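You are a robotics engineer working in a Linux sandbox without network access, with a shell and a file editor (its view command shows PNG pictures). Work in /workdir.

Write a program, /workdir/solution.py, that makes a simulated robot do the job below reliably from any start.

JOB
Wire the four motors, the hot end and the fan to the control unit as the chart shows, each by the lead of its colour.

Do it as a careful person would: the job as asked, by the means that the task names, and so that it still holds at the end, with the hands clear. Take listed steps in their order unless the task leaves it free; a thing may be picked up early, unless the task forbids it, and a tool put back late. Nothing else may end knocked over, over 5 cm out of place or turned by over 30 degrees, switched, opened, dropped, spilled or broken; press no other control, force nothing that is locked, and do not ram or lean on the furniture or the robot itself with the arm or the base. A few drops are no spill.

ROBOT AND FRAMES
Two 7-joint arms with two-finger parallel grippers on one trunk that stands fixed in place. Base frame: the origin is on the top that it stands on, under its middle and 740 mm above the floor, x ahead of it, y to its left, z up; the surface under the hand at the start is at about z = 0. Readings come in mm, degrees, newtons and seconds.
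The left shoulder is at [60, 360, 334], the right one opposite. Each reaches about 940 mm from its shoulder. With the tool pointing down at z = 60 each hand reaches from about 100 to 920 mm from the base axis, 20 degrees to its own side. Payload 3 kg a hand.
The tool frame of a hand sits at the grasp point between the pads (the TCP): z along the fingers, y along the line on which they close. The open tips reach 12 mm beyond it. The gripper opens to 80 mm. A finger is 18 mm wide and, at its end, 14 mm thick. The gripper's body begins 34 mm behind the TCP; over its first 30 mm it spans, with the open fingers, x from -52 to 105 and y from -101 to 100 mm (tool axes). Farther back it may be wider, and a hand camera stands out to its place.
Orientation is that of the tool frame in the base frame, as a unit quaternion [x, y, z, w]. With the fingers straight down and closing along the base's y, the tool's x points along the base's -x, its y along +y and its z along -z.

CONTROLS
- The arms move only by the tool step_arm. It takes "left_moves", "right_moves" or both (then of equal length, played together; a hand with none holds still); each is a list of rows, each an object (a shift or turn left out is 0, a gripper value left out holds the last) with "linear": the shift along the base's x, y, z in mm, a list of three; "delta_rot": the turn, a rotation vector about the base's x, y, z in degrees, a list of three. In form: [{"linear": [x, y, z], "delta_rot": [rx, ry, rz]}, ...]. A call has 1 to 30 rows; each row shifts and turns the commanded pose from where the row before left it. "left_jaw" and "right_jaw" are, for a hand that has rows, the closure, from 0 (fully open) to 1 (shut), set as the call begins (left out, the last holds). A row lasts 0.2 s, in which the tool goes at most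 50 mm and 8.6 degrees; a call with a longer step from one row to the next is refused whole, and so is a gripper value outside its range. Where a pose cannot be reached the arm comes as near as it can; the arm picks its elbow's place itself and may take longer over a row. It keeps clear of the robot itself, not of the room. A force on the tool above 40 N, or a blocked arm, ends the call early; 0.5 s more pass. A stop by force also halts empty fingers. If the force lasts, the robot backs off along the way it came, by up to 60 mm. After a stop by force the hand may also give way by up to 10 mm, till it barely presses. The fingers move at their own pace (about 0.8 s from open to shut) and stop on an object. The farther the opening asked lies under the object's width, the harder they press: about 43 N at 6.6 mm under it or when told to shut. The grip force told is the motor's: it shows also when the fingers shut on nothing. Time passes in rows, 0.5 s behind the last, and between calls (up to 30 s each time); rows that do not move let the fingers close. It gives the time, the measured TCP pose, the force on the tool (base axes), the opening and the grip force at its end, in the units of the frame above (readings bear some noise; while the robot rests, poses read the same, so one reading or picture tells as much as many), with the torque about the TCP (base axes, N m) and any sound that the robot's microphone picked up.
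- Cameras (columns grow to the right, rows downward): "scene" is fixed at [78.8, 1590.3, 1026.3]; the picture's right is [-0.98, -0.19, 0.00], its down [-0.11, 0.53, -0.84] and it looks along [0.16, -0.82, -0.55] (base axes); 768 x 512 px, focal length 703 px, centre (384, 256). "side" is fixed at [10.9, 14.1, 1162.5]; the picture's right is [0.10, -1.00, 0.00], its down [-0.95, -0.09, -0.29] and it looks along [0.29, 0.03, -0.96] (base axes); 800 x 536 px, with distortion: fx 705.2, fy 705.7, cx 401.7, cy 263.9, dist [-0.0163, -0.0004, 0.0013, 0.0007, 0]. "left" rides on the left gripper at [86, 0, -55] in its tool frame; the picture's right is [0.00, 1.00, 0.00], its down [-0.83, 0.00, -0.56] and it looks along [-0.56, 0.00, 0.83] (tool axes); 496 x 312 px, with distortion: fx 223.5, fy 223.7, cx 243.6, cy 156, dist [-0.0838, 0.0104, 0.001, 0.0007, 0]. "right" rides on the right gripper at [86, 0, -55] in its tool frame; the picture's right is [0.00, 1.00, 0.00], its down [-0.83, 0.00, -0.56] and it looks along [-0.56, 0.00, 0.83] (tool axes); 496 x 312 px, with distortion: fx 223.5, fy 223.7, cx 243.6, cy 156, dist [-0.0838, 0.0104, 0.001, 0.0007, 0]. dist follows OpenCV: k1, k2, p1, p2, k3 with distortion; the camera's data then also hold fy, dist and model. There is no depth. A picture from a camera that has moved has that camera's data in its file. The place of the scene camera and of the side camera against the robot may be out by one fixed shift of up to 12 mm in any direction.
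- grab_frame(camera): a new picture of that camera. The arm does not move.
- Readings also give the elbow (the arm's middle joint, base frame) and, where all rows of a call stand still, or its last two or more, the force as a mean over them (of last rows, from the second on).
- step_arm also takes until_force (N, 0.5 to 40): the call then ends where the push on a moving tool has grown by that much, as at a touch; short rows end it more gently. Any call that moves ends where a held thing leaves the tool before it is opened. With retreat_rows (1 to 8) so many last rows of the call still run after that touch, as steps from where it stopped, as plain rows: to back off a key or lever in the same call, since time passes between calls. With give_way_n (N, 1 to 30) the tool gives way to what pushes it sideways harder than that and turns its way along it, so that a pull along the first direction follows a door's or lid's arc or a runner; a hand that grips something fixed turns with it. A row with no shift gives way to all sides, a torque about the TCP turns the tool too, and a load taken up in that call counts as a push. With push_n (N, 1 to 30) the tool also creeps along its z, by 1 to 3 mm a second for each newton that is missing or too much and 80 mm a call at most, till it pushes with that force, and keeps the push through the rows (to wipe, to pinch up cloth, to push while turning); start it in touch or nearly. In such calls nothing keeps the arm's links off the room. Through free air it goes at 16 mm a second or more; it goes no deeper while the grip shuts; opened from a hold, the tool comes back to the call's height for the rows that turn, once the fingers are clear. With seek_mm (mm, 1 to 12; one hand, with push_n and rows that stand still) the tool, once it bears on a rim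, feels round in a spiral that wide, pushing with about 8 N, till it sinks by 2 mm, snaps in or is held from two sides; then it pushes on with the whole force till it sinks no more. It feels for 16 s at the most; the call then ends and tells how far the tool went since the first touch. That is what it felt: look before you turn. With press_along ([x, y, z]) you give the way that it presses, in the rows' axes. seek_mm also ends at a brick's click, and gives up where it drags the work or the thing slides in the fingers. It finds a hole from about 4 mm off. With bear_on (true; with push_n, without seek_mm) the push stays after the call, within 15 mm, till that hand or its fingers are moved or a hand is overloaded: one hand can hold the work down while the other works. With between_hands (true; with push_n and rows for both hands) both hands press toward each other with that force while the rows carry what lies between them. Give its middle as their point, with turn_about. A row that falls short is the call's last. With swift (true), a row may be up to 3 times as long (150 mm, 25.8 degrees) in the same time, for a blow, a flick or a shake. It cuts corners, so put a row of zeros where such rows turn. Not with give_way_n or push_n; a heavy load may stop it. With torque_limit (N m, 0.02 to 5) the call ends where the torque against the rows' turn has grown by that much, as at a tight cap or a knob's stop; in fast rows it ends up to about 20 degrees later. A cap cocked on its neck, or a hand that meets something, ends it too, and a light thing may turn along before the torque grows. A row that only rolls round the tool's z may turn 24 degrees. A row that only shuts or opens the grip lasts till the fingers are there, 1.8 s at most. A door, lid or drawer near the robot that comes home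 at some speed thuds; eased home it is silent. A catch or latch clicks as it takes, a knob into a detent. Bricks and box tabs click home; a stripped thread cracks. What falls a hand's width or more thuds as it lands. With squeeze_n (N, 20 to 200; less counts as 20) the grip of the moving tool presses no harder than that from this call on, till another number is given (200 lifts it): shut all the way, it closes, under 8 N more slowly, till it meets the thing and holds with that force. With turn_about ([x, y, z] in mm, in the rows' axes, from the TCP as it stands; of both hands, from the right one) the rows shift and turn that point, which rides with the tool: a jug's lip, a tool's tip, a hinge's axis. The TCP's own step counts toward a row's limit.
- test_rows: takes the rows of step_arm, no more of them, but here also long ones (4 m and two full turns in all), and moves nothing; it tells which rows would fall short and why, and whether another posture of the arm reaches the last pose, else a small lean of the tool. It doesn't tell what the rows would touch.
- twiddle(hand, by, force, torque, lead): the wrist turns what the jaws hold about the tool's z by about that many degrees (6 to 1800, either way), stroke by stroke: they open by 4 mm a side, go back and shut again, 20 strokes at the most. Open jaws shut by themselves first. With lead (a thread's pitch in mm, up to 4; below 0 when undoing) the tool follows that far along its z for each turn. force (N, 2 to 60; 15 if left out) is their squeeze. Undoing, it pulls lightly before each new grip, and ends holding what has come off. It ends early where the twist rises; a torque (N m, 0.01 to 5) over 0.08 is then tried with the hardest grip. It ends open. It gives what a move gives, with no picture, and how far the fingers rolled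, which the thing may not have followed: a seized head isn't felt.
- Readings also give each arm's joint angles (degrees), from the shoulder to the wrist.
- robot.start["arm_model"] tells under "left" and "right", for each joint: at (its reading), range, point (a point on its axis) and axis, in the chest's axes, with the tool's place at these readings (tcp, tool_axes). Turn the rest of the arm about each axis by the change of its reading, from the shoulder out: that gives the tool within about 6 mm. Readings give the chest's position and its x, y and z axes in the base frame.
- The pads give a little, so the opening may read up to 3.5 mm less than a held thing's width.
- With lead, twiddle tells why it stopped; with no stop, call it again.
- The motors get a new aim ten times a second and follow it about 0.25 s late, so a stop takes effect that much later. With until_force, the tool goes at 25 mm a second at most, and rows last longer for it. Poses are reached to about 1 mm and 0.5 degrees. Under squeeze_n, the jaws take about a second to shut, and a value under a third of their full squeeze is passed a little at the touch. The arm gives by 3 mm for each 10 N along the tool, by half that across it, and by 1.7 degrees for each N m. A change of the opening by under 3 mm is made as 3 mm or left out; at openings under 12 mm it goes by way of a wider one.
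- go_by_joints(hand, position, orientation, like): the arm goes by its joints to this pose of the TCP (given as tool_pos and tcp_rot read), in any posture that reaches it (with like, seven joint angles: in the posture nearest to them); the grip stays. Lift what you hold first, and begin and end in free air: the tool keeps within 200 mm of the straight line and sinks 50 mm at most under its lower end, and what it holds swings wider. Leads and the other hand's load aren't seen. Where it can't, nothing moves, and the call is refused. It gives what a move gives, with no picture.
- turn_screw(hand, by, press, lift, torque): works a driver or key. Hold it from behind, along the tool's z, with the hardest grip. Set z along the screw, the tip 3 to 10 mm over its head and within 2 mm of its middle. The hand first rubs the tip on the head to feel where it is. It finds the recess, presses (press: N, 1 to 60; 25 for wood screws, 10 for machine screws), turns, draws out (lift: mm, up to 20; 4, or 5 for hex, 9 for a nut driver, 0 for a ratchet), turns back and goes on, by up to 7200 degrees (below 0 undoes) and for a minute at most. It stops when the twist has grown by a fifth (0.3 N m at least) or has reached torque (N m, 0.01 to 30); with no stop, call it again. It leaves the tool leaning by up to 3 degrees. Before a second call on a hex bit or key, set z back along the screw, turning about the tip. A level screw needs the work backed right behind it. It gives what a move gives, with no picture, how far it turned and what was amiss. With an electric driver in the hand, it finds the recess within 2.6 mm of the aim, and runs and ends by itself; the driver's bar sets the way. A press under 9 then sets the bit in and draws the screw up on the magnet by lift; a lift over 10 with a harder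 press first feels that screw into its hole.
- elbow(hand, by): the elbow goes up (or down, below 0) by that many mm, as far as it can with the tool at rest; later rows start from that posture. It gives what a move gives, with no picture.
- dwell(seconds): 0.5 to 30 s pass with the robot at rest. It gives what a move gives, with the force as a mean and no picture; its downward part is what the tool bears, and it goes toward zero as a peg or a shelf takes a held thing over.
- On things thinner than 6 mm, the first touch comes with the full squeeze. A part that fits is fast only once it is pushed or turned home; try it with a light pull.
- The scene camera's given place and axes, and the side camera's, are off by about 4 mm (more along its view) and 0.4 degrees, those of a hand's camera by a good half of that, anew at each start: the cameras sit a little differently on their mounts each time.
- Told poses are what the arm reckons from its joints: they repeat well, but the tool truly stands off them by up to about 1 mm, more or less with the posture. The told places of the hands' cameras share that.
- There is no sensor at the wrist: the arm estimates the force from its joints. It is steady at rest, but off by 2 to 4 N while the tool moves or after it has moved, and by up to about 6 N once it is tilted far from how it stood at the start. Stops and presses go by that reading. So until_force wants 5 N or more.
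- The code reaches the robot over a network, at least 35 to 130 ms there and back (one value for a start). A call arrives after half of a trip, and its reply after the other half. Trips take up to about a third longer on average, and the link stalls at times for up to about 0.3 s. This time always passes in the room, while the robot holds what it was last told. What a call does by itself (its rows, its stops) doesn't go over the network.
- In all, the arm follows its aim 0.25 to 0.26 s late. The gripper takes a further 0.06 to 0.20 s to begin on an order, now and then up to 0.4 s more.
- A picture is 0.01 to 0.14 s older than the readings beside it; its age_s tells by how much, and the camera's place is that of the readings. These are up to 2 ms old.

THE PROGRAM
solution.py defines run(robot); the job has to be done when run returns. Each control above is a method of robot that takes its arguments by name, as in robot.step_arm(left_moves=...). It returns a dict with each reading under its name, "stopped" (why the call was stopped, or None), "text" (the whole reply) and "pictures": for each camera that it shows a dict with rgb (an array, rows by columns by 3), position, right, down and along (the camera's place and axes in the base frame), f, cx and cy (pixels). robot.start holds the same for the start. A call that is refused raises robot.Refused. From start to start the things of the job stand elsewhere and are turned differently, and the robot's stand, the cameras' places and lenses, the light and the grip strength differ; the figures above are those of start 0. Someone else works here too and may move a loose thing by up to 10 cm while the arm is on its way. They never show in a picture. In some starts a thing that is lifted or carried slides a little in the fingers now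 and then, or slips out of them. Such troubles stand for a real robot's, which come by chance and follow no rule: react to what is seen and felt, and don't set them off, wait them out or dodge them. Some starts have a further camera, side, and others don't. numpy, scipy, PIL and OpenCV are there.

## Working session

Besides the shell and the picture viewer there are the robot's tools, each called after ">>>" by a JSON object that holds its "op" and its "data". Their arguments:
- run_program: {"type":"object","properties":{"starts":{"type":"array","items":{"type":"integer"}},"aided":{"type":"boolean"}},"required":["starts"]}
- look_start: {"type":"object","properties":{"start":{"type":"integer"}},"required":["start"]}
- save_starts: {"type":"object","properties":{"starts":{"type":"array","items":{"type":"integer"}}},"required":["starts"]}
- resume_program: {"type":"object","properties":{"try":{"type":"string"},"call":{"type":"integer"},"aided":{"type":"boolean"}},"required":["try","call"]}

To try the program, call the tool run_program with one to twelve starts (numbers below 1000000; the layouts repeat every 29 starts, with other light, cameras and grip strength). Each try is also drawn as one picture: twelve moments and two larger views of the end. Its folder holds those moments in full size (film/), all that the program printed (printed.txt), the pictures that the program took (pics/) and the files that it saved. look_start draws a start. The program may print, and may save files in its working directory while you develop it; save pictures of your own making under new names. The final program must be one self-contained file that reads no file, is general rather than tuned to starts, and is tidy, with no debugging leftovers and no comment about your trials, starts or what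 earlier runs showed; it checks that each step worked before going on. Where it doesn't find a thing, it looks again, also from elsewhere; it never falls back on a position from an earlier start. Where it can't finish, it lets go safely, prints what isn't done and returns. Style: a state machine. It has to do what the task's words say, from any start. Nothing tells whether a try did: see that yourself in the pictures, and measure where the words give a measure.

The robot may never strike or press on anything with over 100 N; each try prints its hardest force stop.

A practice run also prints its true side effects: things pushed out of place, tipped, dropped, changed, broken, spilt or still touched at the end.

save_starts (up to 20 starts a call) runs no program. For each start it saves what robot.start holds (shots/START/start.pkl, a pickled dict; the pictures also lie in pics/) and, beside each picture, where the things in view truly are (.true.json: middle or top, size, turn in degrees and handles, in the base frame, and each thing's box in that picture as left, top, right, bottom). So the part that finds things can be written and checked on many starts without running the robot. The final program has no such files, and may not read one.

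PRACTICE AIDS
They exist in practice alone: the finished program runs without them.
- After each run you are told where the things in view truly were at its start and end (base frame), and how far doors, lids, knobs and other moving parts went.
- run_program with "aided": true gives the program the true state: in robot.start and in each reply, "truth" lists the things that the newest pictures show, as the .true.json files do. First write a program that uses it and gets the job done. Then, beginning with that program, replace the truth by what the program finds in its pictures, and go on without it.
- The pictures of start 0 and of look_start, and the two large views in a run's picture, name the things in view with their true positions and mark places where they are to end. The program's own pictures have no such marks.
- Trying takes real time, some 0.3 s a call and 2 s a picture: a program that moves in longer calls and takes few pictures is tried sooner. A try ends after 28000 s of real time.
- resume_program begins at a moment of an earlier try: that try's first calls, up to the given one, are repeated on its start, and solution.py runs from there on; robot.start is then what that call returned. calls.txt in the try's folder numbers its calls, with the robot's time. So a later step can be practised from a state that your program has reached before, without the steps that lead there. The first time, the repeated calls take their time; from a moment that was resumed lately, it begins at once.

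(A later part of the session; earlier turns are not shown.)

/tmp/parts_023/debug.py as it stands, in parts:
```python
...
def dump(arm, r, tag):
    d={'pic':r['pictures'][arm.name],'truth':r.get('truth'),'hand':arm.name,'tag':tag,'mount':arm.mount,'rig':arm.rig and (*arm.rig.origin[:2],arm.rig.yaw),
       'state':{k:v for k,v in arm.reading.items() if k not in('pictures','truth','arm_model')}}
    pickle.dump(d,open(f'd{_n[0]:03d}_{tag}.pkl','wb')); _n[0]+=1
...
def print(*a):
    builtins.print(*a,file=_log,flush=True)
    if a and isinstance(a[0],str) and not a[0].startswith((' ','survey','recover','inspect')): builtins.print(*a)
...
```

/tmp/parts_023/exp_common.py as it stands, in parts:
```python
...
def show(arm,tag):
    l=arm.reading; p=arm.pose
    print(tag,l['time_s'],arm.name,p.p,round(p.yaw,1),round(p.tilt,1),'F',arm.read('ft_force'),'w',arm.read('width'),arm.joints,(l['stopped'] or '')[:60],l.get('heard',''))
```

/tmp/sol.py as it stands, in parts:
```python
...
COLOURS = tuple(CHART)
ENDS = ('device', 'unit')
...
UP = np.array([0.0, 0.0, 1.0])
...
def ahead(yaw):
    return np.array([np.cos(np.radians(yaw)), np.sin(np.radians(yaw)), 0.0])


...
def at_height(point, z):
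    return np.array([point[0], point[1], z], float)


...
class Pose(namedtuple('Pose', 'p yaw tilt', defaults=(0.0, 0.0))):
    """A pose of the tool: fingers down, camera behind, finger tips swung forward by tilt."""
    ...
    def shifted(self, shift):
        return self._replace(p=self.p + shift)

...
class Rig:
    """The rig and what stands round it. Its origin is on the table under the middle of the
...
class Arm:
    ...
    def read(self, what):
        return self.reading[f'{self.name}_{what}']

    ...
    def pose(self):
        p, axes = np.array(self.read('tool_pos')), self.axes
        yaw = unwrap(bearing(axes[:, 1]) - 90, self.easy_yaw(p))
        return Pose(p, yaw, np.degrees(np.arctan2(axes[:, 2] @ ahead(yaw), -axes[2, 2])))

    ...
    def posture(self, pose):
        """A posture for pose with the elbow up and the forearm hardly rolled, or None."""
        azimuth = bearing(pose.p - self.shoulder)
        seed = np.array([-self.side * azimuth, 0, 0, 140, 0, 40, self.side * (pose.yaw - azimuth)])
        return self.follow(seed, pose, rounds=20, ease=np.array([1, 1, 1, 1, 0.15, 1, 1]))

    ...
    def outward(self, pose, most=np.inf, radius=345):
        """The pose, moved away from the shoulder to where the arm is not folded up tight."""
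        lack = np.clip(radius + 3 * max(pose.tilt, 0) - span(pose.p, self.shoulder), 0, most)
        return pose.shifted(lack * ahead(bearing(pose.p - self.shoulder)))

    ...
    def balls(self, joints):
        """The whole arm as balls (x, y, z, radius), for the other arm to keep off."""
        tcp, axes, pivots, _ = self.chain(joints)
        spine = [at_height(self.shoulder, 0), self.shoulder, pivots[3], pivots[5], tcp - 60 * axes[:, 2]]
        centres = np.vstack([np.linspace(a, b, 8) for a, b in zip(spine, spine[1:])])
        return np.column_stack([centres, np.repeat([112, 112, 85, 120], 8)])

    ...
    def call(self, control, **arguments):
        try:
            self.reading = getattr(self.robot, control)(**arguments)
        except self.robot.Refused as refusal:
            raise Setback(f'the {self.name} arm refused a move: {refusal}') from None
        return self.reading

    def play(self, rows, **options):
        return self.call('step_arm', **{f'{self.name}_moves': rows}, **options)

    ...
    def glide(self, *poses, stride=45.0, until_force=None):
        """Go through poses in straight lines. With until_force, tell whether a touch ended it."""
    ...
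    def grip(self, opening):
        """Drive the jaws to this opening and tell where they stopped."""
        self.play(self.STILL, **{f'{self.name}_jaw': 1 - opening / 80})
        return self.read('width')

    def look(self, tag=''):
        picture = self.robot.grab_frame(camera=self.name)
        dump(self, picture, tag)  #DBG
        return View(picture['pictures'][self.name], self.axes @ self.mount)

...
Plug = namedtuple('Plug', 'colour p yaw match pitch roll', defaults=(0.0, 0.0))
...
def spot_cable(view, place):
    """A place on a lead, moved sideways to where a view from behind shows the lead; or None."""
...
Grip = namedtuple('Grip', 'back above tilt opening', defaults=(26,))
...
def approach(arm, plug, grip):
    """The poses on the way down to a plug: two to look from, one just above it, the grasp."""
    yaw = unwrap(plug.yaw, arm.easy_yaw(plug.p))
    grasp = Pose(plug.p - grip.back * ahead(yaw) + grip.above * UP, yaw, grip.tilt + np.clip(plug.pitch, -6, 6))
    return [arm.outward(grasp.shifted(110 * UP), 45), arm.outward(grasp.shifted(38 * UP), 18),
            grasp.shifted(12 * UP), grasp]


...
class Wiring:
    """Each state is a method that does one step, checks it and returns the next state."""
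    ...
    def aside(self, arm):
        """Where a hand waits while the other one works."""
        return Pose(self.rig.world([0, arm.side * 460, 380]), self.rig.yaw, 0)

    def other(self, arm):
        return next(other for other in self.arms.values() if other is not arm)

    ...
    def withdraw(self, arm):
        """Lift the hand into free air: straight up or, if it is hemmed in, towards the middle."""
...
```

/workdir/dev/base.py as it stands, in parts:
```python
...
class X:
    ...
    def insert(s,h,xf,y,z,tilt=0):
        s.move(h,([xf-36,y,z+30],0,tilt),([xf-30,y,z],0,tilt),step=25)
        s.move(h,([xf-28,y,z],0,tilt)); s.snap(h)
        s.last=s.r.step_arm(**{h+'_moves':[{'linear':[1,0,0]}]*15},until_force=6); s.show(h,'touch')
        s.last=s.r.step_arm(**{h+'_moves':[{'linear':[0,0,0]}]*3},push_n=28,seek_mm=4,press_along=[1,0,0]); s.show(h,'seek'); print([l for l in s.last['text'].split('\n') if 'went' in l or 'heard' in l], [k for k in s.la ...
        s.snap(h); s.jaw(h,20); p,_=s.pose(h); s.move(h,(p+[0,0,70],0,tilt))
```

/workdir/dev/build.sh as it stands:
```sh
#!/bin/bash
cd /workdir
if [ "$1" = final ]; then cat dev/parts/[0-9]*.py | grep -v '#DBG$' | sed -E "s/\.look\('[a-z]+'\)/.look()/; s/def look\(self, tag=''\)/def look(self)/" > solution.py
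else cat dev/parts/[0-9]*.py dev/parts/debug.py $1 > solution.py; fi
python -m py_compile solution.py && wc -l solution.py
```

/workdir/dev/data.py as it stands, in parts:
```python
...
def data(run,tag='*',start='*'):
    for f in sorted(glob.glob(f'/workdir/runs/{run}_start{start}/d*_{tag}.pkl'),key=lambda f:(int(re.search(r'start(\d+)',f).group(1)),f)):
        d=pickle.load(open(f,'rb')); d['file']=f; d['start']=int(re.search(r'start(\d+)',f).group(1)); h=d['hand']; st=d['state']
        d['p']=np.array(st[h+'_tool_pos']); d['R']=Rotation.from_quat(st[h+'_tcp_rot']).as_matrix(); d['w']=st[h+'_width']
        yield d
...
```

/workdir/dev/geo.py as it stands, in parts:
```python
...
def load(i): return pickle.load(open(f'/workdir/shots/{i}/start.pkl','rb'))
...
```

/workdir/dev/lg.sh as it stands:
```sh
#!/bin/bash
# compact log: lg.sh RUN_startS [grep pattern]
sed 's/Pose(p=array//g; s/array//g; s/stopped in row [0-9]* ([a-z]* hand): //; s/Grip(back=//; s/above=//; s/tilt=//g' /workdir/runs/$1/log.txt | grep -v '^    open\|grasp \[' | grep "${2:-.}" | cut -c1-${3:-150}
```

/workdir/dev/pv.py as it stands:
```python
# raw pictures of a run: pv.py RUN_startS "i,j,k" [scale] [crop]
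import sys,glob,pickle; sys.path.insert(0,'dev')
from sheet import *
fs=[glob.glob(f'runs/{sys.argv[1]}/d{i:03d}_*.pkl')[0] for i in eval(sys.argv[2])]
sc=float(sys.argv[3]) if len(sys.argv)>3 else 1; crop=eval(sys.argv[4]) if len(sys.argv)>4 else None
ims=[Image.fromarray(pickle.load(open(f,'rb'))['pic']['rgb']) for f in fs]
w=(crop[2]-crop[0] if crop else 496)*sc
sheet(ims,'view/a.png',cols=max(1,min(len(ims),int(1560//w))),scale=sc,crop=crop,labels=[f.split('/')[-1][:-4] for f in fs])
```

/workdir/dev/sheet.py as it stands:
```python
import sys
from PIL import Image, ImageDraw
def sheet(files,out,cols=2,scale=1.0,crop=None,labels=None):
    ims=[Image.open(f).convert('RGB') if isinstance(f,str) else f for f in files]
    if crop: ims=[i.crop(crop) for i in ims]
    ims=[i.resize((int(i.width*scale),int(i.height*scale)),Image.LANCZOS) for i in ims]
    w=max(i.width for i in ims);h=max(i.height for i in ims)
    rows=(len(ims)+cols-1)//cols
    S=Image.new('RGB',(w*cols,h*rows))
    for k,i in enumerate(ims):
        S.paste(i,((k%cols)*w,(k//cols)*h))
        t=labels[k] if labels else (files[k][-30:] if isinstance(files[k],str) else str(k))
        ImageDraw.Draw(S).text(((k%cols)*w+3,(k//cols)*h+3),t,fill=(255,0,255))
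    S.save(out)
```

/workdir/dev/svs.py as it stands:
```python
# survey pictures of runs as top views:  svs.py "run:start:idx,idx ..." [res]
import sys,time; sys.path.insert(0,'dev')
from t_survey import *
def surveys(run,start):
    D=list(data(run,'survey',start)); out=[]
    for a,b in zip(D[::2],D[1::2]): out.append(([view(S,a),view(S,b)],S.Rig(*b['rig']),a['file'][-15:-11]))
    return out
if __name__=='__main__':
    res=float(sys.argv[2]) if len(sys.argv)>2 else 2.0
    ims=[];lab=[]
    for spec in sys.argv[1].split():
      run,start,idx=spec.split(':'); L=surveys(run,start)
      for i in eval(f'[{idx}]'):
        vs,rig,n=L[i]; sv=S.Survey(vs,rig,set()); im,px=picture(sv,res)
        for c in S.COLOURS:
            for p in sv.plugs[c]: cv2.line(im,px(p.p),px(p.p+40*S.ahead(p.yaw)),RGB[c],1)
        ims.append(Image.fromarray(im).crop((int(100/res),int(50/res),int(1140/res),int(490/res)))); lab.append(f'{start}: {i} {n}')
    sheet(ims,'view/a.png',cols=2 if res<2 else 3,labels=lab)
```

```bash
cd /workdir; dev/lg.sh 024_start121 'plan\|Setback\|sweep\|pinch\|pull\|held\|push\|seek' 170 | head -48; echo ======; dev/lg.sh 024_start23 'plan\|Setback\|sweep\|pinch\|pull\|why' 170; ls runs/024_start121/*cable* | head -5; python dev/svs.py "024:23:0,-6,-5,-4 024:121:0,-11" 1.6
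```

```text
  options [(-488, 'purple', 'r', 'pull'), (46, 'blue', 'l', 'device'), (108, 'yellow', 'r', 'device'), (187, 'orange', 'r', 'pull'), (327, 'red', 'l', 'device'), (328, 'g
  plan right purple pull -488 (([ 467., -451.]), 90.0) 0, 10.5, 0, opening=26)
Setback: the purple lead is no longer where it lay
  options [(-177, 'purple', 'r', 'pull'), (46, 'blue', 'l', 'device'), (105, 'yellow', 'r', 'device'), (187, 'orange', 'r', 'pull'), (327, 'red', 'l', 'device'), (328, 'g
  plan right purple pull -177 (([ 467., -450.]), 90.0) 0, 10.5, 0, opening=26)
Setback: the purple lead is no longer where it lay
  options [(46, 'blue', 'l', 'device'), (105, 'yellow', 'r', 'device'), (126, 'purple', 'r', 'pull'), (187, 'orange', 'r', 'pull'), (327, 'red', 'l', 'device'), (328, 'gr
  plan left blue device 46 (([335.,  35.]), -90.0) 2, 10.3, 0, opening=26)
  held [  1.9  -0.7 -10.4] [ 0.  -0.7 -0.3] [0.1 0.1] 0.6 15.3 [-0.6, -0.6, -0.7]
  held [  1.5  -0.1 -10.8] [-0.3  0.6 -0.4] [-0.3  0. ] 0.68 15.0 [0.3, -1.5, 0.2]
    push [-0.2 -0.5  0. ] [451.9 169.9  47.8] -0.1 -0.5 F [-16.6, -1.5, 5.9] w 15.0  snap
  options [(-975, 'blue', 'l', 'unit'), (58, 'green', 'l', 'device'), (77, 'red', 'l', 'device'), (96, 'purple', 'r', 'pull'), (335, 'yellow', 'r', 'device'), (397, 'oran
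  plan left blue unit -975 (([292., -82.]), -80.0) 2, 11.5, 0, opening=26)
  held [  1.5  -0.6 -11.8] [ 0.2 -0.6 -0.1] [ 0.2 -2.7] 0.61 14.7 [0.4, -1.5, -0.3]
  held [  1.1   0.3 -12. ] [-0.4  0.9 -0.2] [0.  1.7] 0.67 15.0 [0.1, -2.2, 0.7]
    push [ 0.3 -0.1 -0.9] [453.  -44.1  47.5] 0.1 -0.5 F [-16.7, 1.8, 3.6] w 14.7  snap
  options [(64, 'green', 'l', 'device'), (77, 'red', 'l', 'device'), (82, 'yellow', 'r', 'device'), (107, 'purple', 'r', 'pull'), (187, 'orange', 'r', 'pull'), (382, 'ora
  plan left green device 64 (([405., 352.]), 90.0) 2, 10.3, 0, opening=26)
  held [ 2.8  0.8 -9.7] [ 0.1  0.8 -0.2] [-0.9 -2.6] 0.64 15.3 [-0.5, -0.2, 0.0]
  held [  2.3  -0.  -10.3] [-0.6 -0.8 -0.6] [ 0.4 -2.7] 0.64 15.3 [1.3, -0.1, 0.4]
    push [ 0.6 -0.1 -1.2] [451.4 250.2  46. ] -0.2 1.9 F [-15.2, -2.9, 4.2] w 15.3  snap
  options [(-851, 'green', 'l', 'pull'), (-670, 'green', 'l', 'sweep'), (-455, 'green', 'l', 'unit'), (107, 'purple', 'r', 'pull'), (142, 'yellow', 'r', 'device'), (207, 
  plan left green pull -851 (([303.,  -8.]), 217.30277086110834) 0, 10.5, 0, opening=16)
    pinch [-1.1  1.4  0. ] to [284.  84.  16.] -135 [301.3  -7.2  13.5] -142.5 0.2 F [-0.3, -0.6, 0.1] w 16.2  
    pinched [301.3  -7.1  13.3] -142.7 -0.3 F [0.4, -0.3, 0.2] w 2.7  
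    pulled False [284.   84.2  45.8] -135.0 0.1 F [-0.3, -0.5, 0.6] w 2.7  
  options [(-621, 'green', 'l', 'pull'), (52, 'orange', 'r', 'device'), (83, 'yellow', 'r', 'device'), (107, 'purple', 'r', 'pull'), (327, 'red', 'l', 'device')]
  plan left green pull -621 (([391.,  54.]), -9.564803105811976) 0, 10.5, 0, opening=16)
Setback: the green lead is no longer where it lay
  options [(-311, 'green', 'l', 'pull'), (-270, 'green', 'l', 'sweep'), (52, 'orange', 'r', 'device'), (83, 'yellow', 'r', 'device'), (107, 'purple', 'r', 'pull'), (327, 
  plan left green pull -311 (([396.,  64.]), 9.771353314283715) 0, 10.5, 0, opening=16)
Setback: the green lead is no longer where it lay
  options [(-1, 'green', 'l', 'pull'), (83, 'yellow', 'r', 'device'), (107, 'purple', 'r', 'pull'), (187, 'orange', 'r', 'pull'), (327, 'red', 'l', 'device'), (382, 'oran
  plan left green pull -1 (([397.,  64.]), 12.341956498113817) 0, 10.5, 0, opening=16)
Setback: the green lead is no longer where it lay
  options [(52, 'orange', 'r', 'device'), (83, 'yellow', 'r', 'device'), (107, 'purple', 'r', 'pull'), (130, 'green', 'l', 'sweep'), (309, 'green', 'l', 'pull'), (327, 'r
  plan right orange device 52 (([251., -26.]), 100.0) 9, 10.3, 9, opening=26)
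  held [  7.4   0.2 -12.2] [0.  0.2 0.1] [-0.  -8.4] 0.7 15.0 [1.1, 0.6, -1.3]
  held [  7.1  -0.2 -12.5] [-0.3 -0.3 -0.3] [ 0.1 -8.4] 0.71 15.0 [-0.2, 1.4, -1.8]
    push [-1.1 -0.7  0.4] [ 444.8 -370.5   47. ] -0.1 11.5 F [-24.1, 5.6, 0.9] w 15.0  snap
  options [(-1000, 'orange', 'r', 'unit'), (91, 'purple', 'r', 'pull'), (309, 'green', 'l', 'pull'), (311, 'yellow', 'r', 'device'), (327, 'red', 'l', 'device')]
  plan right orange unit -1000 (([ 302., -135.]), 80.0) 2, 10.3, 0, opening=26)
  held [ 2.2  0.3 -9.8] [ 0.2  0.3 -0.1] [ 0.  -0.3] 0.69 15.0 [1.5, 0.0, -4.1]
  held [  2.1   0.1 -10. ] [-0.1 -0.2 -0.2] [ 0.7 -0.4] 0.75 15.0 [0.3, 2.7, -1.7]
    push [-0.8 -0.3 -0.9] [ 451.7 -108.3   46.1] 0.2 -0.2 F [-18.4, 1.4, 1.5] w 15.0  snap
  options [(42, 'yellow', 'r', 'device'), (91, 'purple', 'r', 'pull'), (130, 'green', 'l', 'sweep'), (309, 'green', 'l', 'pull'), (327, 'red', 'l', 'device')]
  plan right yellow device 42 (([ 379., -565.]), -70.0) 2, 10.3, 0, opening=26)
  held [  1.4  -0.4 -10.6] [ 0.1 -0.4  0.4] [-0.7  0.5] 0.7 15.0 [1.0, 1.0, -2.3]
======
  options [(-444, 'blue', 'l', 'pull'), (-259, 'blue', 'l', 'sweep'), (55, 'purple', 'r', 'device'), (55, 'yellow', 'r', 'device'), (232, 'orange', 'r', 'pull'), (295, 'r
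  plan left blue pull -444 (([475., 357.]), 260.0) 0, 10.5, 0, opening=26)
    pinch [ 0.4 -0.1  0. ] to [296. 100.  16.] -135 [475.4 356.7  15.4] -100.1 -0.2 F [1.3, 0.9, 0.8] w 26.5  
    pinched [475.7 356.6  16.6] -100.1 -0.2 F [1.6, 1.2, 3.1] w 15.1  
    pulled False [295.8 100.6  45.8] -134.7 -0.1 F [0.5, 0.7, 2.6] w 14.8  
  plan right purple device 88 (([ 358., -473.]), -90.0) 9, 10.3, 9, opening=26)
   why 0 ('ik', ([ 374., -468.,   55.]), -90, 8, 332, ([ 74.,  -3., -99., 164., -44.,  16., 108.]))
   why 4 ('ik', ([ 373., -468.,   55.]), -86, 8, 331, ([ 73.,  -4., -99., 164., -46.,  16., 106.]))
   why -4 ('ik', ([ 400., -477.,  127.]), -94, 8, 359, ([ 28.,  12., -44., 168., -11.,   1.,  87.]))
   why 8 ('ik', ([ 373., -468.,   55.]), -82, 8, 331, ([ 73.,  -4., -99., 165., -48.,  15., 103.]))
   why -8 ('ik', ([ 401., -477.,  127.]), -98, 8, 360, ([ 28.,  12., -44., 168., -11.,   1.,  87.]))
   why 12 ('ik', ([ 372., -469.,   55.]), -78, 8, 330, ([ 72.,  -5., -99., 165., -50.,  14., 100.]))
   why -12 ('ik', ([ 401., -477.,  127.]), -102, 8, 361, ([ 28.,  12., -44., 168., -11.,   1.,  87.]))
Setback: the hand does not fit at the purple plug
  options [(45, 'red', 'l', 'device'), (76, 'purple', 'r', 'device'), (236, 'orange', 'r', 'pull'), (340, 'green', 'l', 'device'), (378, 'yellow', 'r', 'device'), (422, '
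  plan left red device 45 (([281., 245.]), 110.0) 8, 10.3, 15, opening=26)
  plan left red unit -1000 (([ 205., -114.]), -110.0) 2, 10.3, 0, opening=26)
  plan right purple device 82 (([ 356., -107.]), 90.0) 9, 10.3, 9, opening=26)
  options [(-1000, 'purple', 'r', 'unit'), (255, 'yellow', 'r', 'device'), (285, 'orange', 'r', 'pull'), (405, 'green', 'l', 'device'), (466, 'orange', 'l', 'sweep'), (51
  plan right purple unit -1000 (([256.,  34.]), 90.0) 2, 10.3, 0, opening=26)
  plan right orange device 116 (([261., -43.]), 100.0) 9, 10.3, 9, opening=26)
  plan right orange unit -1000 (([ 318., -104.]), 70.0) 2, 10.3, 0, opening=26)
  plan right yellow device 216 (([316.,  46.]), 120.0) 2, 11.5, 0, opening=26)
  plan right yellow unit -975 (([279., -69.]), 140.0) 2, 11.5, 0, opening=26)
  plan right yellow unit -865 (([292., -57.]), 130.0) 2, 11.5, 0, opening=26)
  options [(-848, 'yellow', 'r', 'pull'), (-755, 'yellow', 'r', 'unit'), (-670, 'yellow', 'r', 'sweep'), (88, 'green', 'l', 'device'), (524, 'blue', 'l', 'device')]
  plan right yellow pull -848 (([307., -88.]), 128.3094084362329) 0, 10.5, 0, opening=16)
    pinch [-0.2 -0.1  0. ] to [ 320. -125.   16.] 135 [306.9 -87.6  13.9] 128.4 0.1 F [0.3, -0.5, 0.4] w 16.2  
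    pinched [306.9 -87.6  13.8] 128.5 0.1 F [0.4, -0.7, 0.4] w 2.3  
    pulled False [ 321.2 -125.    46.1] 135.0 -0.0 F [0.1, -1.6, -0.2] w 2.3  
  plan right yellow unit -890 (([276., -77.]), 150.0) 2, 10.3, 0, opening=26)
  options [(-780, 'yellow', 'r', 'unit'), (-541, 'yellow', 'r', 'pull'), (-470, 'yellow', 'r', 'sweep'), (88, 'green', 'l', 'device'), (136, 'blue', 'l', 'device')]
  plan right yellow unit -780 (([262., -84.]), 150.0) 2, 10.3, 0, opening=26)
  options [(-621, 'yellow', 'r', 'pull'), (-470, 'yellow', 'r', 'sweep'), (89, 'green', 'l', 'device'), (257, 'blue', 'l', 'device')]
  plan right yellow pull -621 (([ 331., -101.]), 143.06936750071378) 0, 10.5, 0, opening=16)
    pinch [-2.8 -3.7  0. ] to [ 331. -195.   16.] 90 [ 327.8 -104.9   13.1] 143.0 0.1 F [0.1, -1.2, 1.3] w 16.0  
    pinched [ 327.7 -104.8   12.9] 143.0 0.2 F [-0.4, -1.0, 1.0] w 3.1  
    pulled False [ 330.4 -194.8   45.5] 90.3 -0.2 F [-0.4, -0.9, 1.0] w 3.1  
  plan left green device 88 (([207.,  16.]), -110.0) 2, 10.3, 0, opening=26)
  plan left green unit -975 (([283., -46.]), -110.0) 2, 11.5, 0, opening=26)
  plan left blue device 61 (([232., 175.]), 120.0) 8, 10.3, 15, opening=26)
  plan left blue unit -1000 (([289., -62.]), -80.0) 2, 10.3, 0, opening=26)
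runs/024_start121/d010_cable.pkl
runs/024_start121/d013_cable.pkl
runs/024_start121/d034_cable.pkl
runs/024_start121/d037_cable.pkl
runs/024_start121/d040_cable.pkl
```

View /workdir/view/a.png

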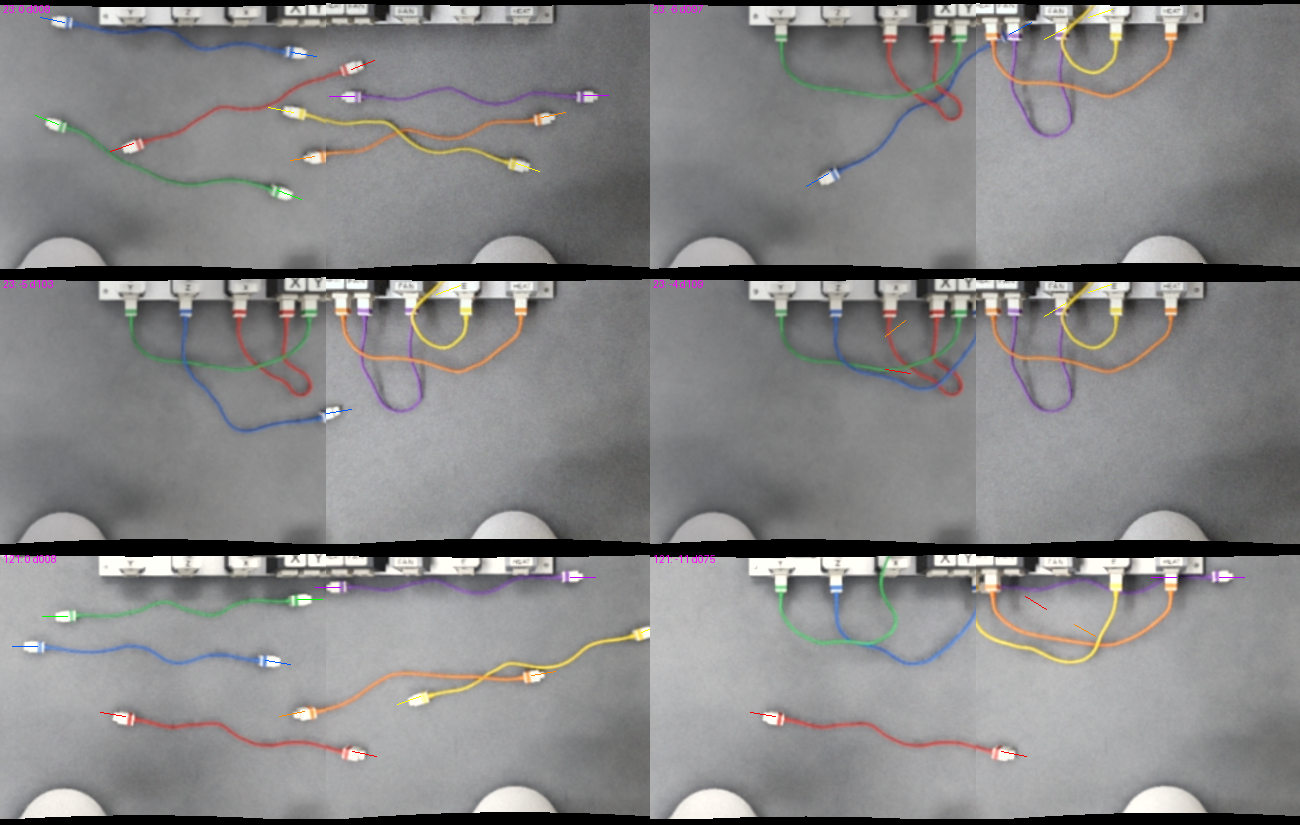

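```bash
cd /workdir && grep -n 'plan right yellow' -A6 runs/024_start23/log.txt | grep -v options | sed 's/Pose(p=array//g; s/array//g' | cut -c1-150 | sed -n 8,50p; python - <<'E'
import sys,glob,pickle; sys.path.insert(0,'dev')
from sheet import *
fs=['runs/024_start121/d010_cable.pkl','runs/024_start121/d034_cable.pkl']+glob.glob('runs/024_start121/d035*')+sorted(glob.glob('runs/024_start23/d06[1-9]_low*')+glob.glob('runs/024_start23/d07*_low*')+glob.glob('runs/024_start23/d0[6-8]*cable*'))[:6]
sheet([Image.fromarray(pickle.load(open(f,'rb'))['pic']['rgb']) for f in fs],'view/a.png',cols=3,labels=[f[9:-4] for f in fs])
E
```

```text
--
90:  plan right yellow unit -975 (([279., -69.]), 140.0) Grip(back=2, above=11.5, tilt=0, opening=26)
91-  plug [280.7 -63.6   8.7] [129.  -0.  10.] 0.45
92-    grasp [ 55.  19.  -1. 158.   2.   3. -76.] [ 54.1  18.7  -1.  158.4  -1.    3.  -74.7] [281.6 -64.7  21. ] 128.3 -0.3 F [0.3, -1.2, 0.2] w 10.3
93-survey t 421.4 real 649 d 61 seated 7
95:  plan right yellow unit -865 (([292., -57.]), 130.0) Grip(back=2, above=11.5, tilt=0, opening=26)
96-  plug [294.4 -51.2  10. ] [120.  -1.  10.] 0.46
97-    grasp [ 57.  20.  -4. 155.  -3.   6. -64.] [ 56.1  19.5  -3.3 155.2  -2.5   5.9 -64.8] [295.4 -52.6  21.5] 120.4 -1.8 F [0.2, -1.2, -0.3] w 10.
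98-survey t 441.3 real 676 d 65 seated 7
100:  plan right yellow pull -848 (([307., -88.]), 128.3094084362329) Grip(back=0, above=10.5, tilt=0, opening=16)
101-    pinch [-0.2 -0.1  0. ] to [ 320. -125.   16.] 135 [306.9 -87.6  13.9] 128.4 0.1 F [0.3, -0.5, 0.4] w 16.2  
102-    pinched [306.9 -87.6  13.8] 128.5 0.1 F [0.4, -0.7, 0.4] w 2.3  
103-    pulled False [ 321.2 -125.    46.1] 135.0 -0.0 F [0.1, -1.6, -0.2] w 2.3  
104-survey t 471.6 real 726 d 68 seated 7
106:  plan right yellow unit -890 (([276., -77.]), 150.0) Grip(back=2, above=10.3, tilt=0, opening=26)
107-  plug [280.7 -73.9  11.3] [147.  -8.   2.] 0.48
108-    grasp [ 53.  19.  -7. 157. -44.   5. -57.] [ 70.2  18.8 -17.3 159.6 -13.5   2.1 -79.5] [283.2 -74.7  20.9] 146.9 -6.0 F [0.5, -0.5, 0.6] w 10.
109-survey t 493.8 real 748 d 72 seated 7
111:  plan right yellow unit -780 (([262., -84.]), 150.0) Grip(back=2, above=10.3, tilt=0, opening=26)
112-  plug [265.4 -81.1  10.6] [149.  -8.   1.] 0.51
113-    grasp [ 53.  18.  -8. 158. -53.   4. -51.] [ 71.   18.3 -19.  161.5 -23.3   0.4 -73.1] [267.1 -82.2  20.8] 149.4 -6.1 F [0.2, -1.6, 0.4] w 10.
114-survey t 517.0 real 769 d 76 seated 7
116:  plan right yellow pull -621 (([ 331., -101.]), 143.06936750071378) Grip(back=0, above=10.5, tilt=0, opening=16)
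117-    pinch [-2.8 -3.7  0. ] to [ 331. -195.   16.] 90 [ 327.8 -104.9   13.1] 143.0 0.1 F [0.1, -1.2, 1.3] w 16.0  
118-    pinched [ 327.7 -104.8   12.9] 143.0 0.2 F [-0.4, -1.0, 1.0] w 3.1  
119-    pulled False [ 330.4 -194.8   45.5] 90.3 -0.2 F [-0.4, -0.9, 1.0] w 3.1  
120-survey t 547.9 real 818 d 79 seated 7
121-    press purple device True [-0.2 -0.3  0.5] [ 433.5 -210.2   45.5] 0.1 -0.0 F [-1.7, -2.1, 0.7] w 12.2 stopped in row 18 (right hand): the force
122-survey t 568.0 real 848 d 81 seated 7
```

View /workdir/view/a.png

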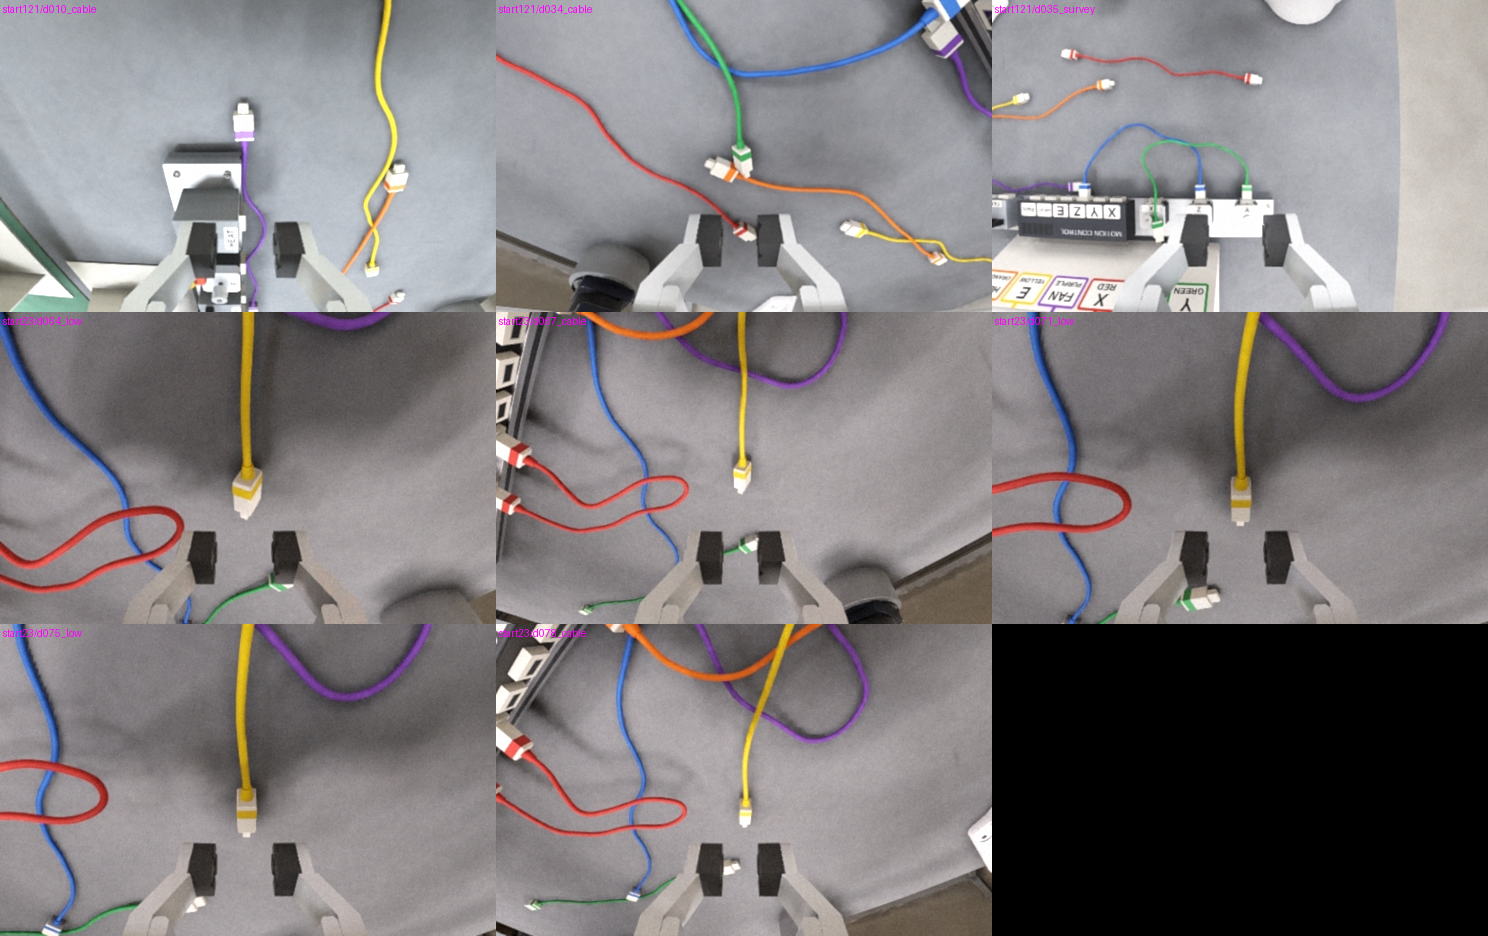

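```bash
cd /workdir && awk '$2>505 && $2<549' runs/024_start23/calls.txt | tr '\n' ';'; cat dev/parts/exp_common.py; cat dev/sheet.py | head -30
```

```text
286 507.2 s go_by_joints;287 507.2 s grab_frame;288 508.6 s step_arm;289 508.6 s grab_frame;290 509.6 s step_arm;291 511.2 s step_arm;292 512.3 s step_arm;293 513.5 s step_arm;294 515.6 s step_arm;295 517.0 s step_arm;296 519.8 s go_by_joints;297 521.3 s go_by_joints;298 521.4 s grab_frame;299 521.4 s grab_frame;300 524.0 s go_by_joints;301 525.2 s step_arm;302 528.3 s go_by_joints;303 528.3 s grab_frame;304 529.7 s step_arm;305 531.3 s step_arm;306 532.3 s step_arm;307 542.7 s step_arm;308 543.5 s step_arm;309 545.6 s step_arm;310 546.6 s step_arm;311 547.9 s step_arm;
import pickle, time
_n=[0]
def snap(arm, tag, cam=None, extra=None):
    cam=cam or arm.name
    r=arm.robot.grab_frame(camera=cam)
    d={'pic':r['pictures'][cam],'truth':r.get('truth'),'hand':arm.name,'tag':tag,'extra':extra,
       'state':{k:v for k,v in arm.reading.items() if k not in('pictures','truth','arm_model')}}
    pickle.dump(d,open(f'd{_n[0]:03d}_{tag}.pkl','wb')); _n[0]+=1
    return d
def things(d):
    t=d['truth']; return t['things'] if isinstance(t,dict) else t
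def show(arm,tag):
    l=arm.reading; p=arm.pose
    print(tag,l['time_s'],arm.name,p.p,round(p.yaw,1),round(p.tilt,1),'F',arm.read('ft_force'),'w',arm.read('width'),arm.joints,(l['stopped'] or '')[:60],l.get('heard',''))
import sys
from PIL import Image, ImageDraw
def sheet(files,out,cols=2,scale=1.0,crop=None,labels=None):
    ims=[Image.open(f).convert('RGB') if isinstance(f,str) else f for f in files]
    if crop: ims=[i.crop(crop) for i in ims]
    ims=[i.resize((int(i.width*scale),int(i.height*scale)),Image.LANCZOS) for i in ims]
    w=max(i.width for i in ims);h=max(i.height for i in ims)
    rows=(len(ims)+cols-1)//cols
    S=Image.new('RGB',(w*cols,h*rows))
    for k,i in enumerate(ims):
        S.paste(i,((k%cols)*w,(k//cols)*h))
        t=labels[k] if labels else (files[k][-30:] if isinstance(files[k],str) else str(k))
        ImageDraw.Draw(S).text(((k%cols)*w+3,(k//cols)*h+3),t,fill=(255,0,255))
    S.save(out)
```

```bash
cd /workdir && cat > dev/mkexp.py <<'E'
# mkexp.py RUN START bodyfile -> dev/exp_resume.py ; body runs with job, L, R, robot, snap
import sys,textwrap; sys.path.insert(0,'dev')
from data import *
run,s=sys.argv[1],int(sys.argv[2]); D=list(data(run,'survey',s))[:2]
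st=pickle.load(open(f'shots/{s%29}/start.pkl','rb'))
cal={d['hand']:([float(x) for x in d['rig']],d['mount'].tolist()) for d in D}
open('dev/exp_resume.py','w').write(f'''
def run(robot):
    robot.start.setdefault('arm_model',{st['arm_model']!r})
    job=Wiring(robot); ALL={{(c,e) for c in COLOURS for e in ENDS}}; L,R=job.arms.values()
    for n,(r,m) in {cal!r}.items(): job.arms[n].rig=job.rig=Rig(*r); job.arms[n].mount=np.array(m)
    for a in job.arms.values(): o=job.other(a); a.neighbour=o.balls(o.posture(job.aside(o)))
    def snap(arm,tag,colour=None):
        r=robot.grab_frame(camera=arm.name); dump(arm,r,tag); show(arm,tag)
        t=r.get('truth'); t=t['things'] if isinstance(t,dict) else t
        print('      ',[(x['centre'],x.get('yaw'),x.get('foot_top_z')) for x in t or [] if x['name']==f'{{colour}} plug'])
'''+textwrap.indent(open(sys.argv[3]).read(),'    '))
E
cat > /tmp/b.py <<'E'
a=R; c='yellow'
p0=a.pose; snap(a,'start',c)
a.grip(26); a.glide(p0.shifted(110*UP))
hold=Plug(c,at_height(p0.p-68*ahead(p0.yaw),3),p0.yaw,1); g=Grip(0,10.5,0,16)
a.grip(16); down=approach(a,hold,g); a.glide(down[0]); hold=spot_cable(a.look('cable'),hold); high,low,above,grasp=approach(a,hold,g)
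a.glide(high,low,above); a.glide(grasp,stride=3,until_force=9); a.grip(0); snap(a,'pinched',c)
rest=Pose(np.array([331,-195,16.]),90); over=a.outward(rest.shifted([0,32,110]))
a.glide(above,high,until_force=10); snap(a,'high',c)
a.glide(over,rest.shifted(30*UP),until_force=10); snap(a,'carried',c)
a.glide(rest,stride=4,until_force=7); snap(a,'down',c)
a.grip(26); snap(a,'open',c)
a.glide(a.pose.shifted(25*UP)); snap(a,'up',c)
job.withdraw(a); snap(a,'away',c)
E
python dev/mkexp.py 024 23 /tmp/b.py && dev/build.sh dev/exp_resume.py
```

```text
1429 solution.py
```

>>> {"op": "resume_program", "data": {"try": "024_start23", "call": 292, "aided": true}}

```text
start 23: the program ran to its end; ended at 537 s after 22 calls; force stops 0; side effects: rig yellow lead is still touched; picture: runs/025_start23/film.png
truly, at the start (base frame, mm): red lead middle [341.0, 72.0, 3.0]; red plug middle [401.0, -101.0, 6.0], turned -161.0 degrees; red plug middle [281.0, 245.0, 6.0], turned 19.0 degrees; green lead middle [243.0, 197.0, 3.0]; green plug middle [207.0, 16.0, 6.0], turned 163.0 degrees; green plug middle [313.0, 367.0, 6.0], turned -17.0 degrees; blue lead middle [452.0, 175.0, 3.0]; blue plug middle [428.0, -6.0, 6.0], turned 173.0 degrees; blue plug middle [475.0, 357.0, 6.0], turned -7.0 degrees; yellow lead middle [292.0, -188.0, 4.0]; yellow plug middle [248.0, -365.0, 6.0], turned 167.0 degrees; yellow plug middle [333.0, -10.0, 6.0], turned -12.0 degrees; orange lead middle [293.0, -224.0, 3.0]; orange plug middle [321.0, -405.0, 6.0], turned -171.0 degrees; orange plug middle [263.0, -44.0, 6.0], turned 9.0 degrees; purple lead middle [356.0, -290.0, 3.0]
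truly, at the end (base frame, mm): red lead middle [371.0, 23.0, 40.0]; red plug middle [454.0, 20.0, 36.0], turned -91.0 degrees; red plug middle [454.0, 90.0, 36.0], turned -91.0 degrees; green lead middle [243.0, 197.0, 3.0]; green plug middle [207.0, 16.0, 6.0], turned 163.0 degrees; green plug middle [313.0, 367.0, 6.0], turned -17.0 degrees; blue lead middle [342.0, 26.0, 3.0]; blue plug middle [455.0, -115.0, 6.0], turned -150.0 degrees; blue plug middle [235.0, 171.0, 6.0], turned 20.0 degrees; yellow lead middle [378.0, -206.0, 100.0]; yellow plug middle [332.0, -107.0, 69.0], turned 135.0 degrees; yellow plug middle [454.0, -290.0, 36.0], turned -90.0 degrees; orange lead middle [386.0, -238.0, 24.0]; orange plug middle [454.0, -108.0, 36.0], turned -88.0 degrees; orange plug middle [454.0, -370.0, 36.0], turned -90.0 degrees; purple lead middle [358.0, -174.0, 17.0]
```

```bash
cd /workdir && cat runs/025_start23/log.txt | cut -c1-170; ls runs/025_start23/*.pkl | wc -l; python dev/pv.py 025_start23 "2,3,4,5,6,7,8" 1.3 "(100,60,400,312)"
```

```text
    start [267.2 -82.2  20.9] 149.4 -6.1 F [0.2, -1.6, 0.4] w 10.1  
       [([266.0, -82.0, 11.0], 149.0, [-2.0, 23.0]), ([454.0, -290.0, 36.0], -90.0, [30.0, 42.0])]
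    pinched [ 327.7 -114.7   13.8] 149.4 0.1 F [0.3, -1.3, 0.9] w 0.0  
       [([266.0, -82.0, 11.0], 150.0, [-2.0, 23.0]), ([454.0, -290.0, 36.0], -90.0, [30.0, 42.0])]
    high [ 326.9 -115.1  123.7] 149.4 0.1 F [0.1, -0.6, -0.1] w 0.0  
       [([278.0, -74.0, 104.0], -149.0, [87.0, 121.0]), ([454.0, -290.0, 36.0], -90.0, [30.0, 42.0])]
    carried [ 330.6 -194.2   46.5] 90.0 -0.2 F [-0.7, -0.6, 0.9] w 0.0  
       [([276.0, -147.0, 12.0], -133.0, [-3.0, 27.0]), ([454.0, -290.0, 36.0], -90.0, [30.0, 42.0])]
    down [ 331.4 -194.9   16.1] 90.0 -0.2 F [0.6, -0.7, 0.7] w 0.0  
       [([266.0, -144.0, 7.0], -130.0, [-1.0, 14.0]), ([454.0, -290.0, 36.0], -90.0, [30.0, 42.0])]
    open [ 331.5 -194.9   16.2] 90.0 -0.2 F [1.2, -0.6, 0.8] w 25.9  
       [([263.0, -144.0, 8.0], -131.0, [-2.0, 18.0]), ([454.0, -290.0, 36.0], -90.0, [30.0, 42.0])]
    up [ 331.4 -194.6   40.6] 90.2 -0.1 F [0.6, -1.0, 0.0] w 25.9  
       [([256.0, -139.0, 11.0], -125.0, [-3.0, 24.0]), ([454.0, -290.0, 36.0], -90.0, [30.0, 42.0])]
    away [ 354.2 -180.9  160.3] 90.2 -0.2 F [0.4, 0.0, -0.6] w 25.9  
       [([331.0, -106.0, 70.0], 136.0, [48.0, 93.0]), ([454.0, -290.0, 36.0], -90.0, [30.0, 42.0])]
9
```

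View /workdir/view/a.png

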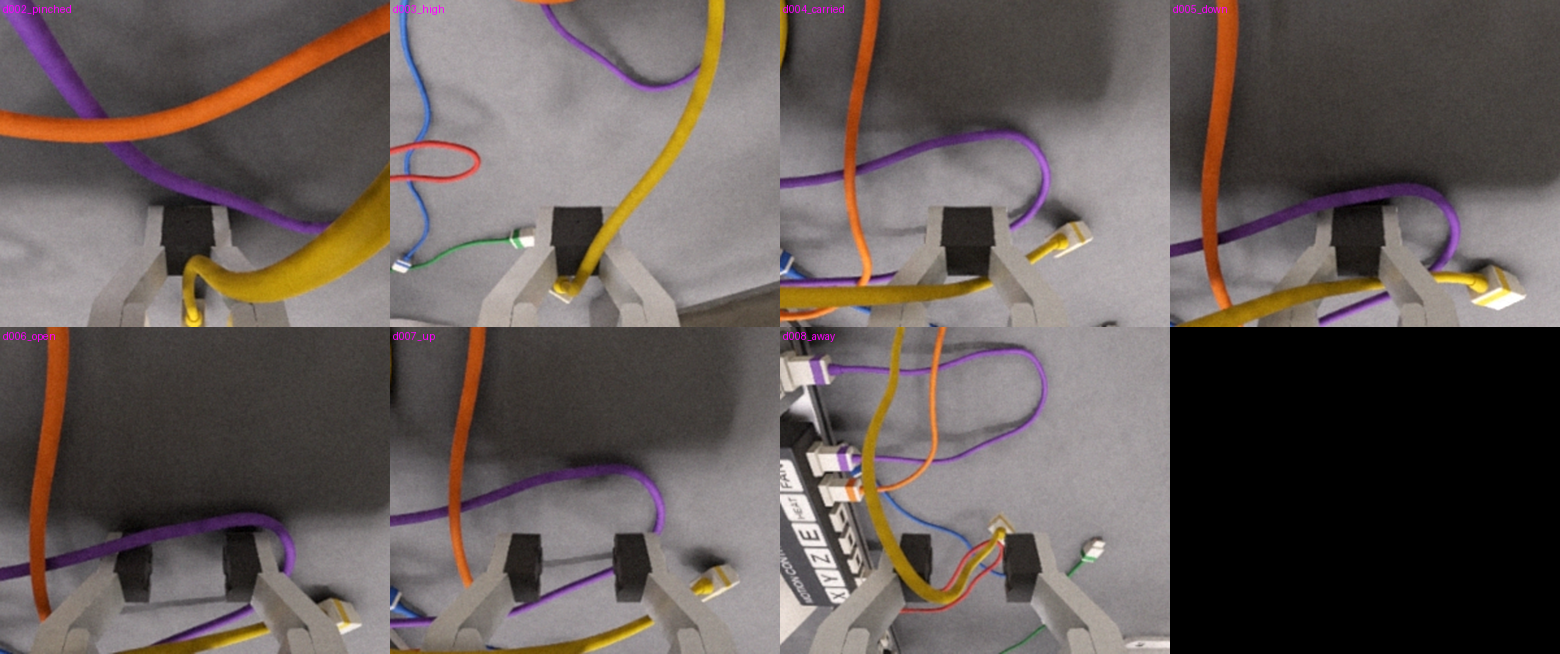

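```bash
cd /workdir && cat > /tmp/b.py <<'E'
a=R; c='yellow'
p0=a.pose; snap(a,'start',c)
a.grip(26)
for side in (1,-1):
    top=Pose(at_height(p0.p+4*ahead(p0.yaw),40),p0.yaw)
    a.glide(top); a.grip(0)
    print(a.glide(top.shifted(-22*UP),stride=2,until_force=6)); snap(a,'touch',c)
    a.play([{'linear':(2.5*side*ahead(p0.yaw+90)).tolist()}]*12,push_n=7); snap(a,'rolled',c)
    a.glide(a.pose.shifted(40*UP)); a.grip(26); a.call('dwell',seconds=1); snap(a,'up',c)
    t=robot.grab_frame(camera='right')['truth']; t=t['things'] if isinstance(t,dict) else t
    x=min([x for x in t if x['name']=='yellow plug'],key=lambda x:x['centre'][0]); print(x)
    p0=Pose(np.array(x['centre']),p0.yaw)
    if x['foot_top_z'][1]<13: break
E
python dev/mkexp.py 024 23 /tmp/b.py && dev/build.sh dev/exp_resume.py
```

```text
1429 solution.py
```

>>> {"op": "resume_program", "data": {"try": "024_start23", "call": 292, "aided": true}}

```text
start 23: the program ran to its end; ended at 533 s after 24 calls; force stops 1, the hardest at 40 N; side effects: none; picture: runs/026_start23/film.png
truly, at the start (base frame, mm): red lead middle [341.0, 72.0, 3.0]; red plug middle [401.0, -101.0, 6.0], turned -161.0 degrees; red plug middle [281.0, 245.0, 6.0], turned 19.0 degrees; green lead middle [243.0, 197.0, 3.0]; green plug middle [207.0, 16.0, 6.0], turned 163.0 degrees; green plug middle [313.0, 367.0, 6.0], turned -17.0 degrees; blue lead middle [452.0, 175.0, 3.0]; blue plug middle [428.0, -6.0, 6.0], turned 173.0 degrees; blue plug middle [475.0, 357.0, 6.0], turned -7.0 degrees; yellow lead middle [292.0, -188.0, 4.0]; yellow plug middle [248.0, -365.0, 6.0], turned 167.0 degrees; yellow plug middle [333.0, -10.0, 6.0], turned -12.0 degrees; orange lead middle [293.0,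 -224.0, 3.0]; orange plug middle [321.0, -405.0, 6.0], turned -171.0 degrees; orange plug middle [263.0, -44.0, 6.0], turned 9.0 degrees; purple lead middle [356.0, -290.0, 3.0]
truly, at the end (base frame, mm): red lead middle [371.0, 23.0, 40.0]; red plug middle [454.0, 20.0, 36.0], turned -91.0 degrees; red plug middle [454.0, 90.0, 36.0], turned -91.0 degrees; green lead middle [243.0, 197.0, 3.0]; green plug middle [207.0, 16.0, 6.0], turned 163.0 degrees; green plug middle [313.0, 367.0, 6.0], turned -17.0 degrees; blue lead middle [342.0, 26.0, 3.0]; blue plug middle [455.0, -115.0, 6.0], turned -150.0 degrees; blue plug middle [235.0, 171.0, 6.0], turned 20.0 degrees; yellow lead middle [361.0, -197.0, 23.0]; yellow plug middle [243.0, -93.0, 10.0], turned 156.0 degrees; yellow plug middle [454.0, -290.0, 36.0], turned -90.0 degrees; orange lead middle [386.0, -238.0, 23.0]; orange plug middle [454.0, -108.0, 36.0], turned -88.0 degrees; orange plug middle [454.0, -370.0, 36.0], turned -90.0 degrees; purple lead middle [358.0, -173.0, 17.0]
```

```bash
cd /workdir && cat runs/026_start23/log.txt | sed 's/, (\[454.*//' | cut -c1-200; python dev/pv.py 026_start23 "range($(ls runs/026_start23/*.pkl | wc -l))" 1.3 "(100,60,400,312)"
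```

```text
    start [267.2 -82.2  20.9] 149.4 -6.1 F [0.2, -1.6, 0.4] w 10.1  
       [([266.0, -82.0, 11.0], 149.0, [-2.0, 23.0])
True
    touch [264.4 -80.1  28.5] 149.4 0.2 F [-0.1, -1.2, 0.7] w 0.0 stopped in row 8 (right hand): the force on the to 
       [([264.0, -81.0, 8.0], 62.0, [0.0, 16.0])
    rolled [ 249.4 -105.6   28.4] 149.4 0.2 F [1.8, 1.7, 6.1] w 0.0  
       [([249.0, -102.0, 8.0], -120.0, [0.0, 16.0])
    up [ 248.5 -106.9   66.7] 149.3 0.2 F [0.1, -0.6, -0.5] w 25.9  
       [([246.0, -98.0, 10.0], 157.0, [-1.0, 22.0])
{'name': 'yellow plug', 'centre': [246.0, -98.0, 10.0], 'size': [16.0, 11.0, 40.0], 'yaw': 157.0, 'tilt': 79, 'foot_top_z': [-1.0, 22.0]}
True
    touch [242.7 -95.1  28.5] 149.5 -0.1 F [0.1, -1.2, -0.8] w 0.0 stopped in row 8 (right hand): the force on the to 
       [([244.0, -97.0, 8.0], 105.0, [0.0, 16.0])
    rolled [245.2 -90.5  28.5] 149.6 -0.2 F [0.4, -1.1, -0.8] w 0.0 stopped in row 4 (right hand): the force on the to 
       [([245.0, -93.0, 8.0], 156.0, [0.0, 16.0])
    up [245.1 -90.4  68.6] 149.6 -0.1 F [-0.5, -1.7, -0.1] w 25.9  
       [([243.0, -93.0, 10.0], 156.0, [-1.0, 21.0])
{'name': 'yellow plug', 'centre': [243.0, -93.0, 10.0], 'size': [16.0, 11.0, 40.0], 'yaw': 156.0, 'tilt': 81, 'foot_top_z': [-1.0, 21.0]}
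```

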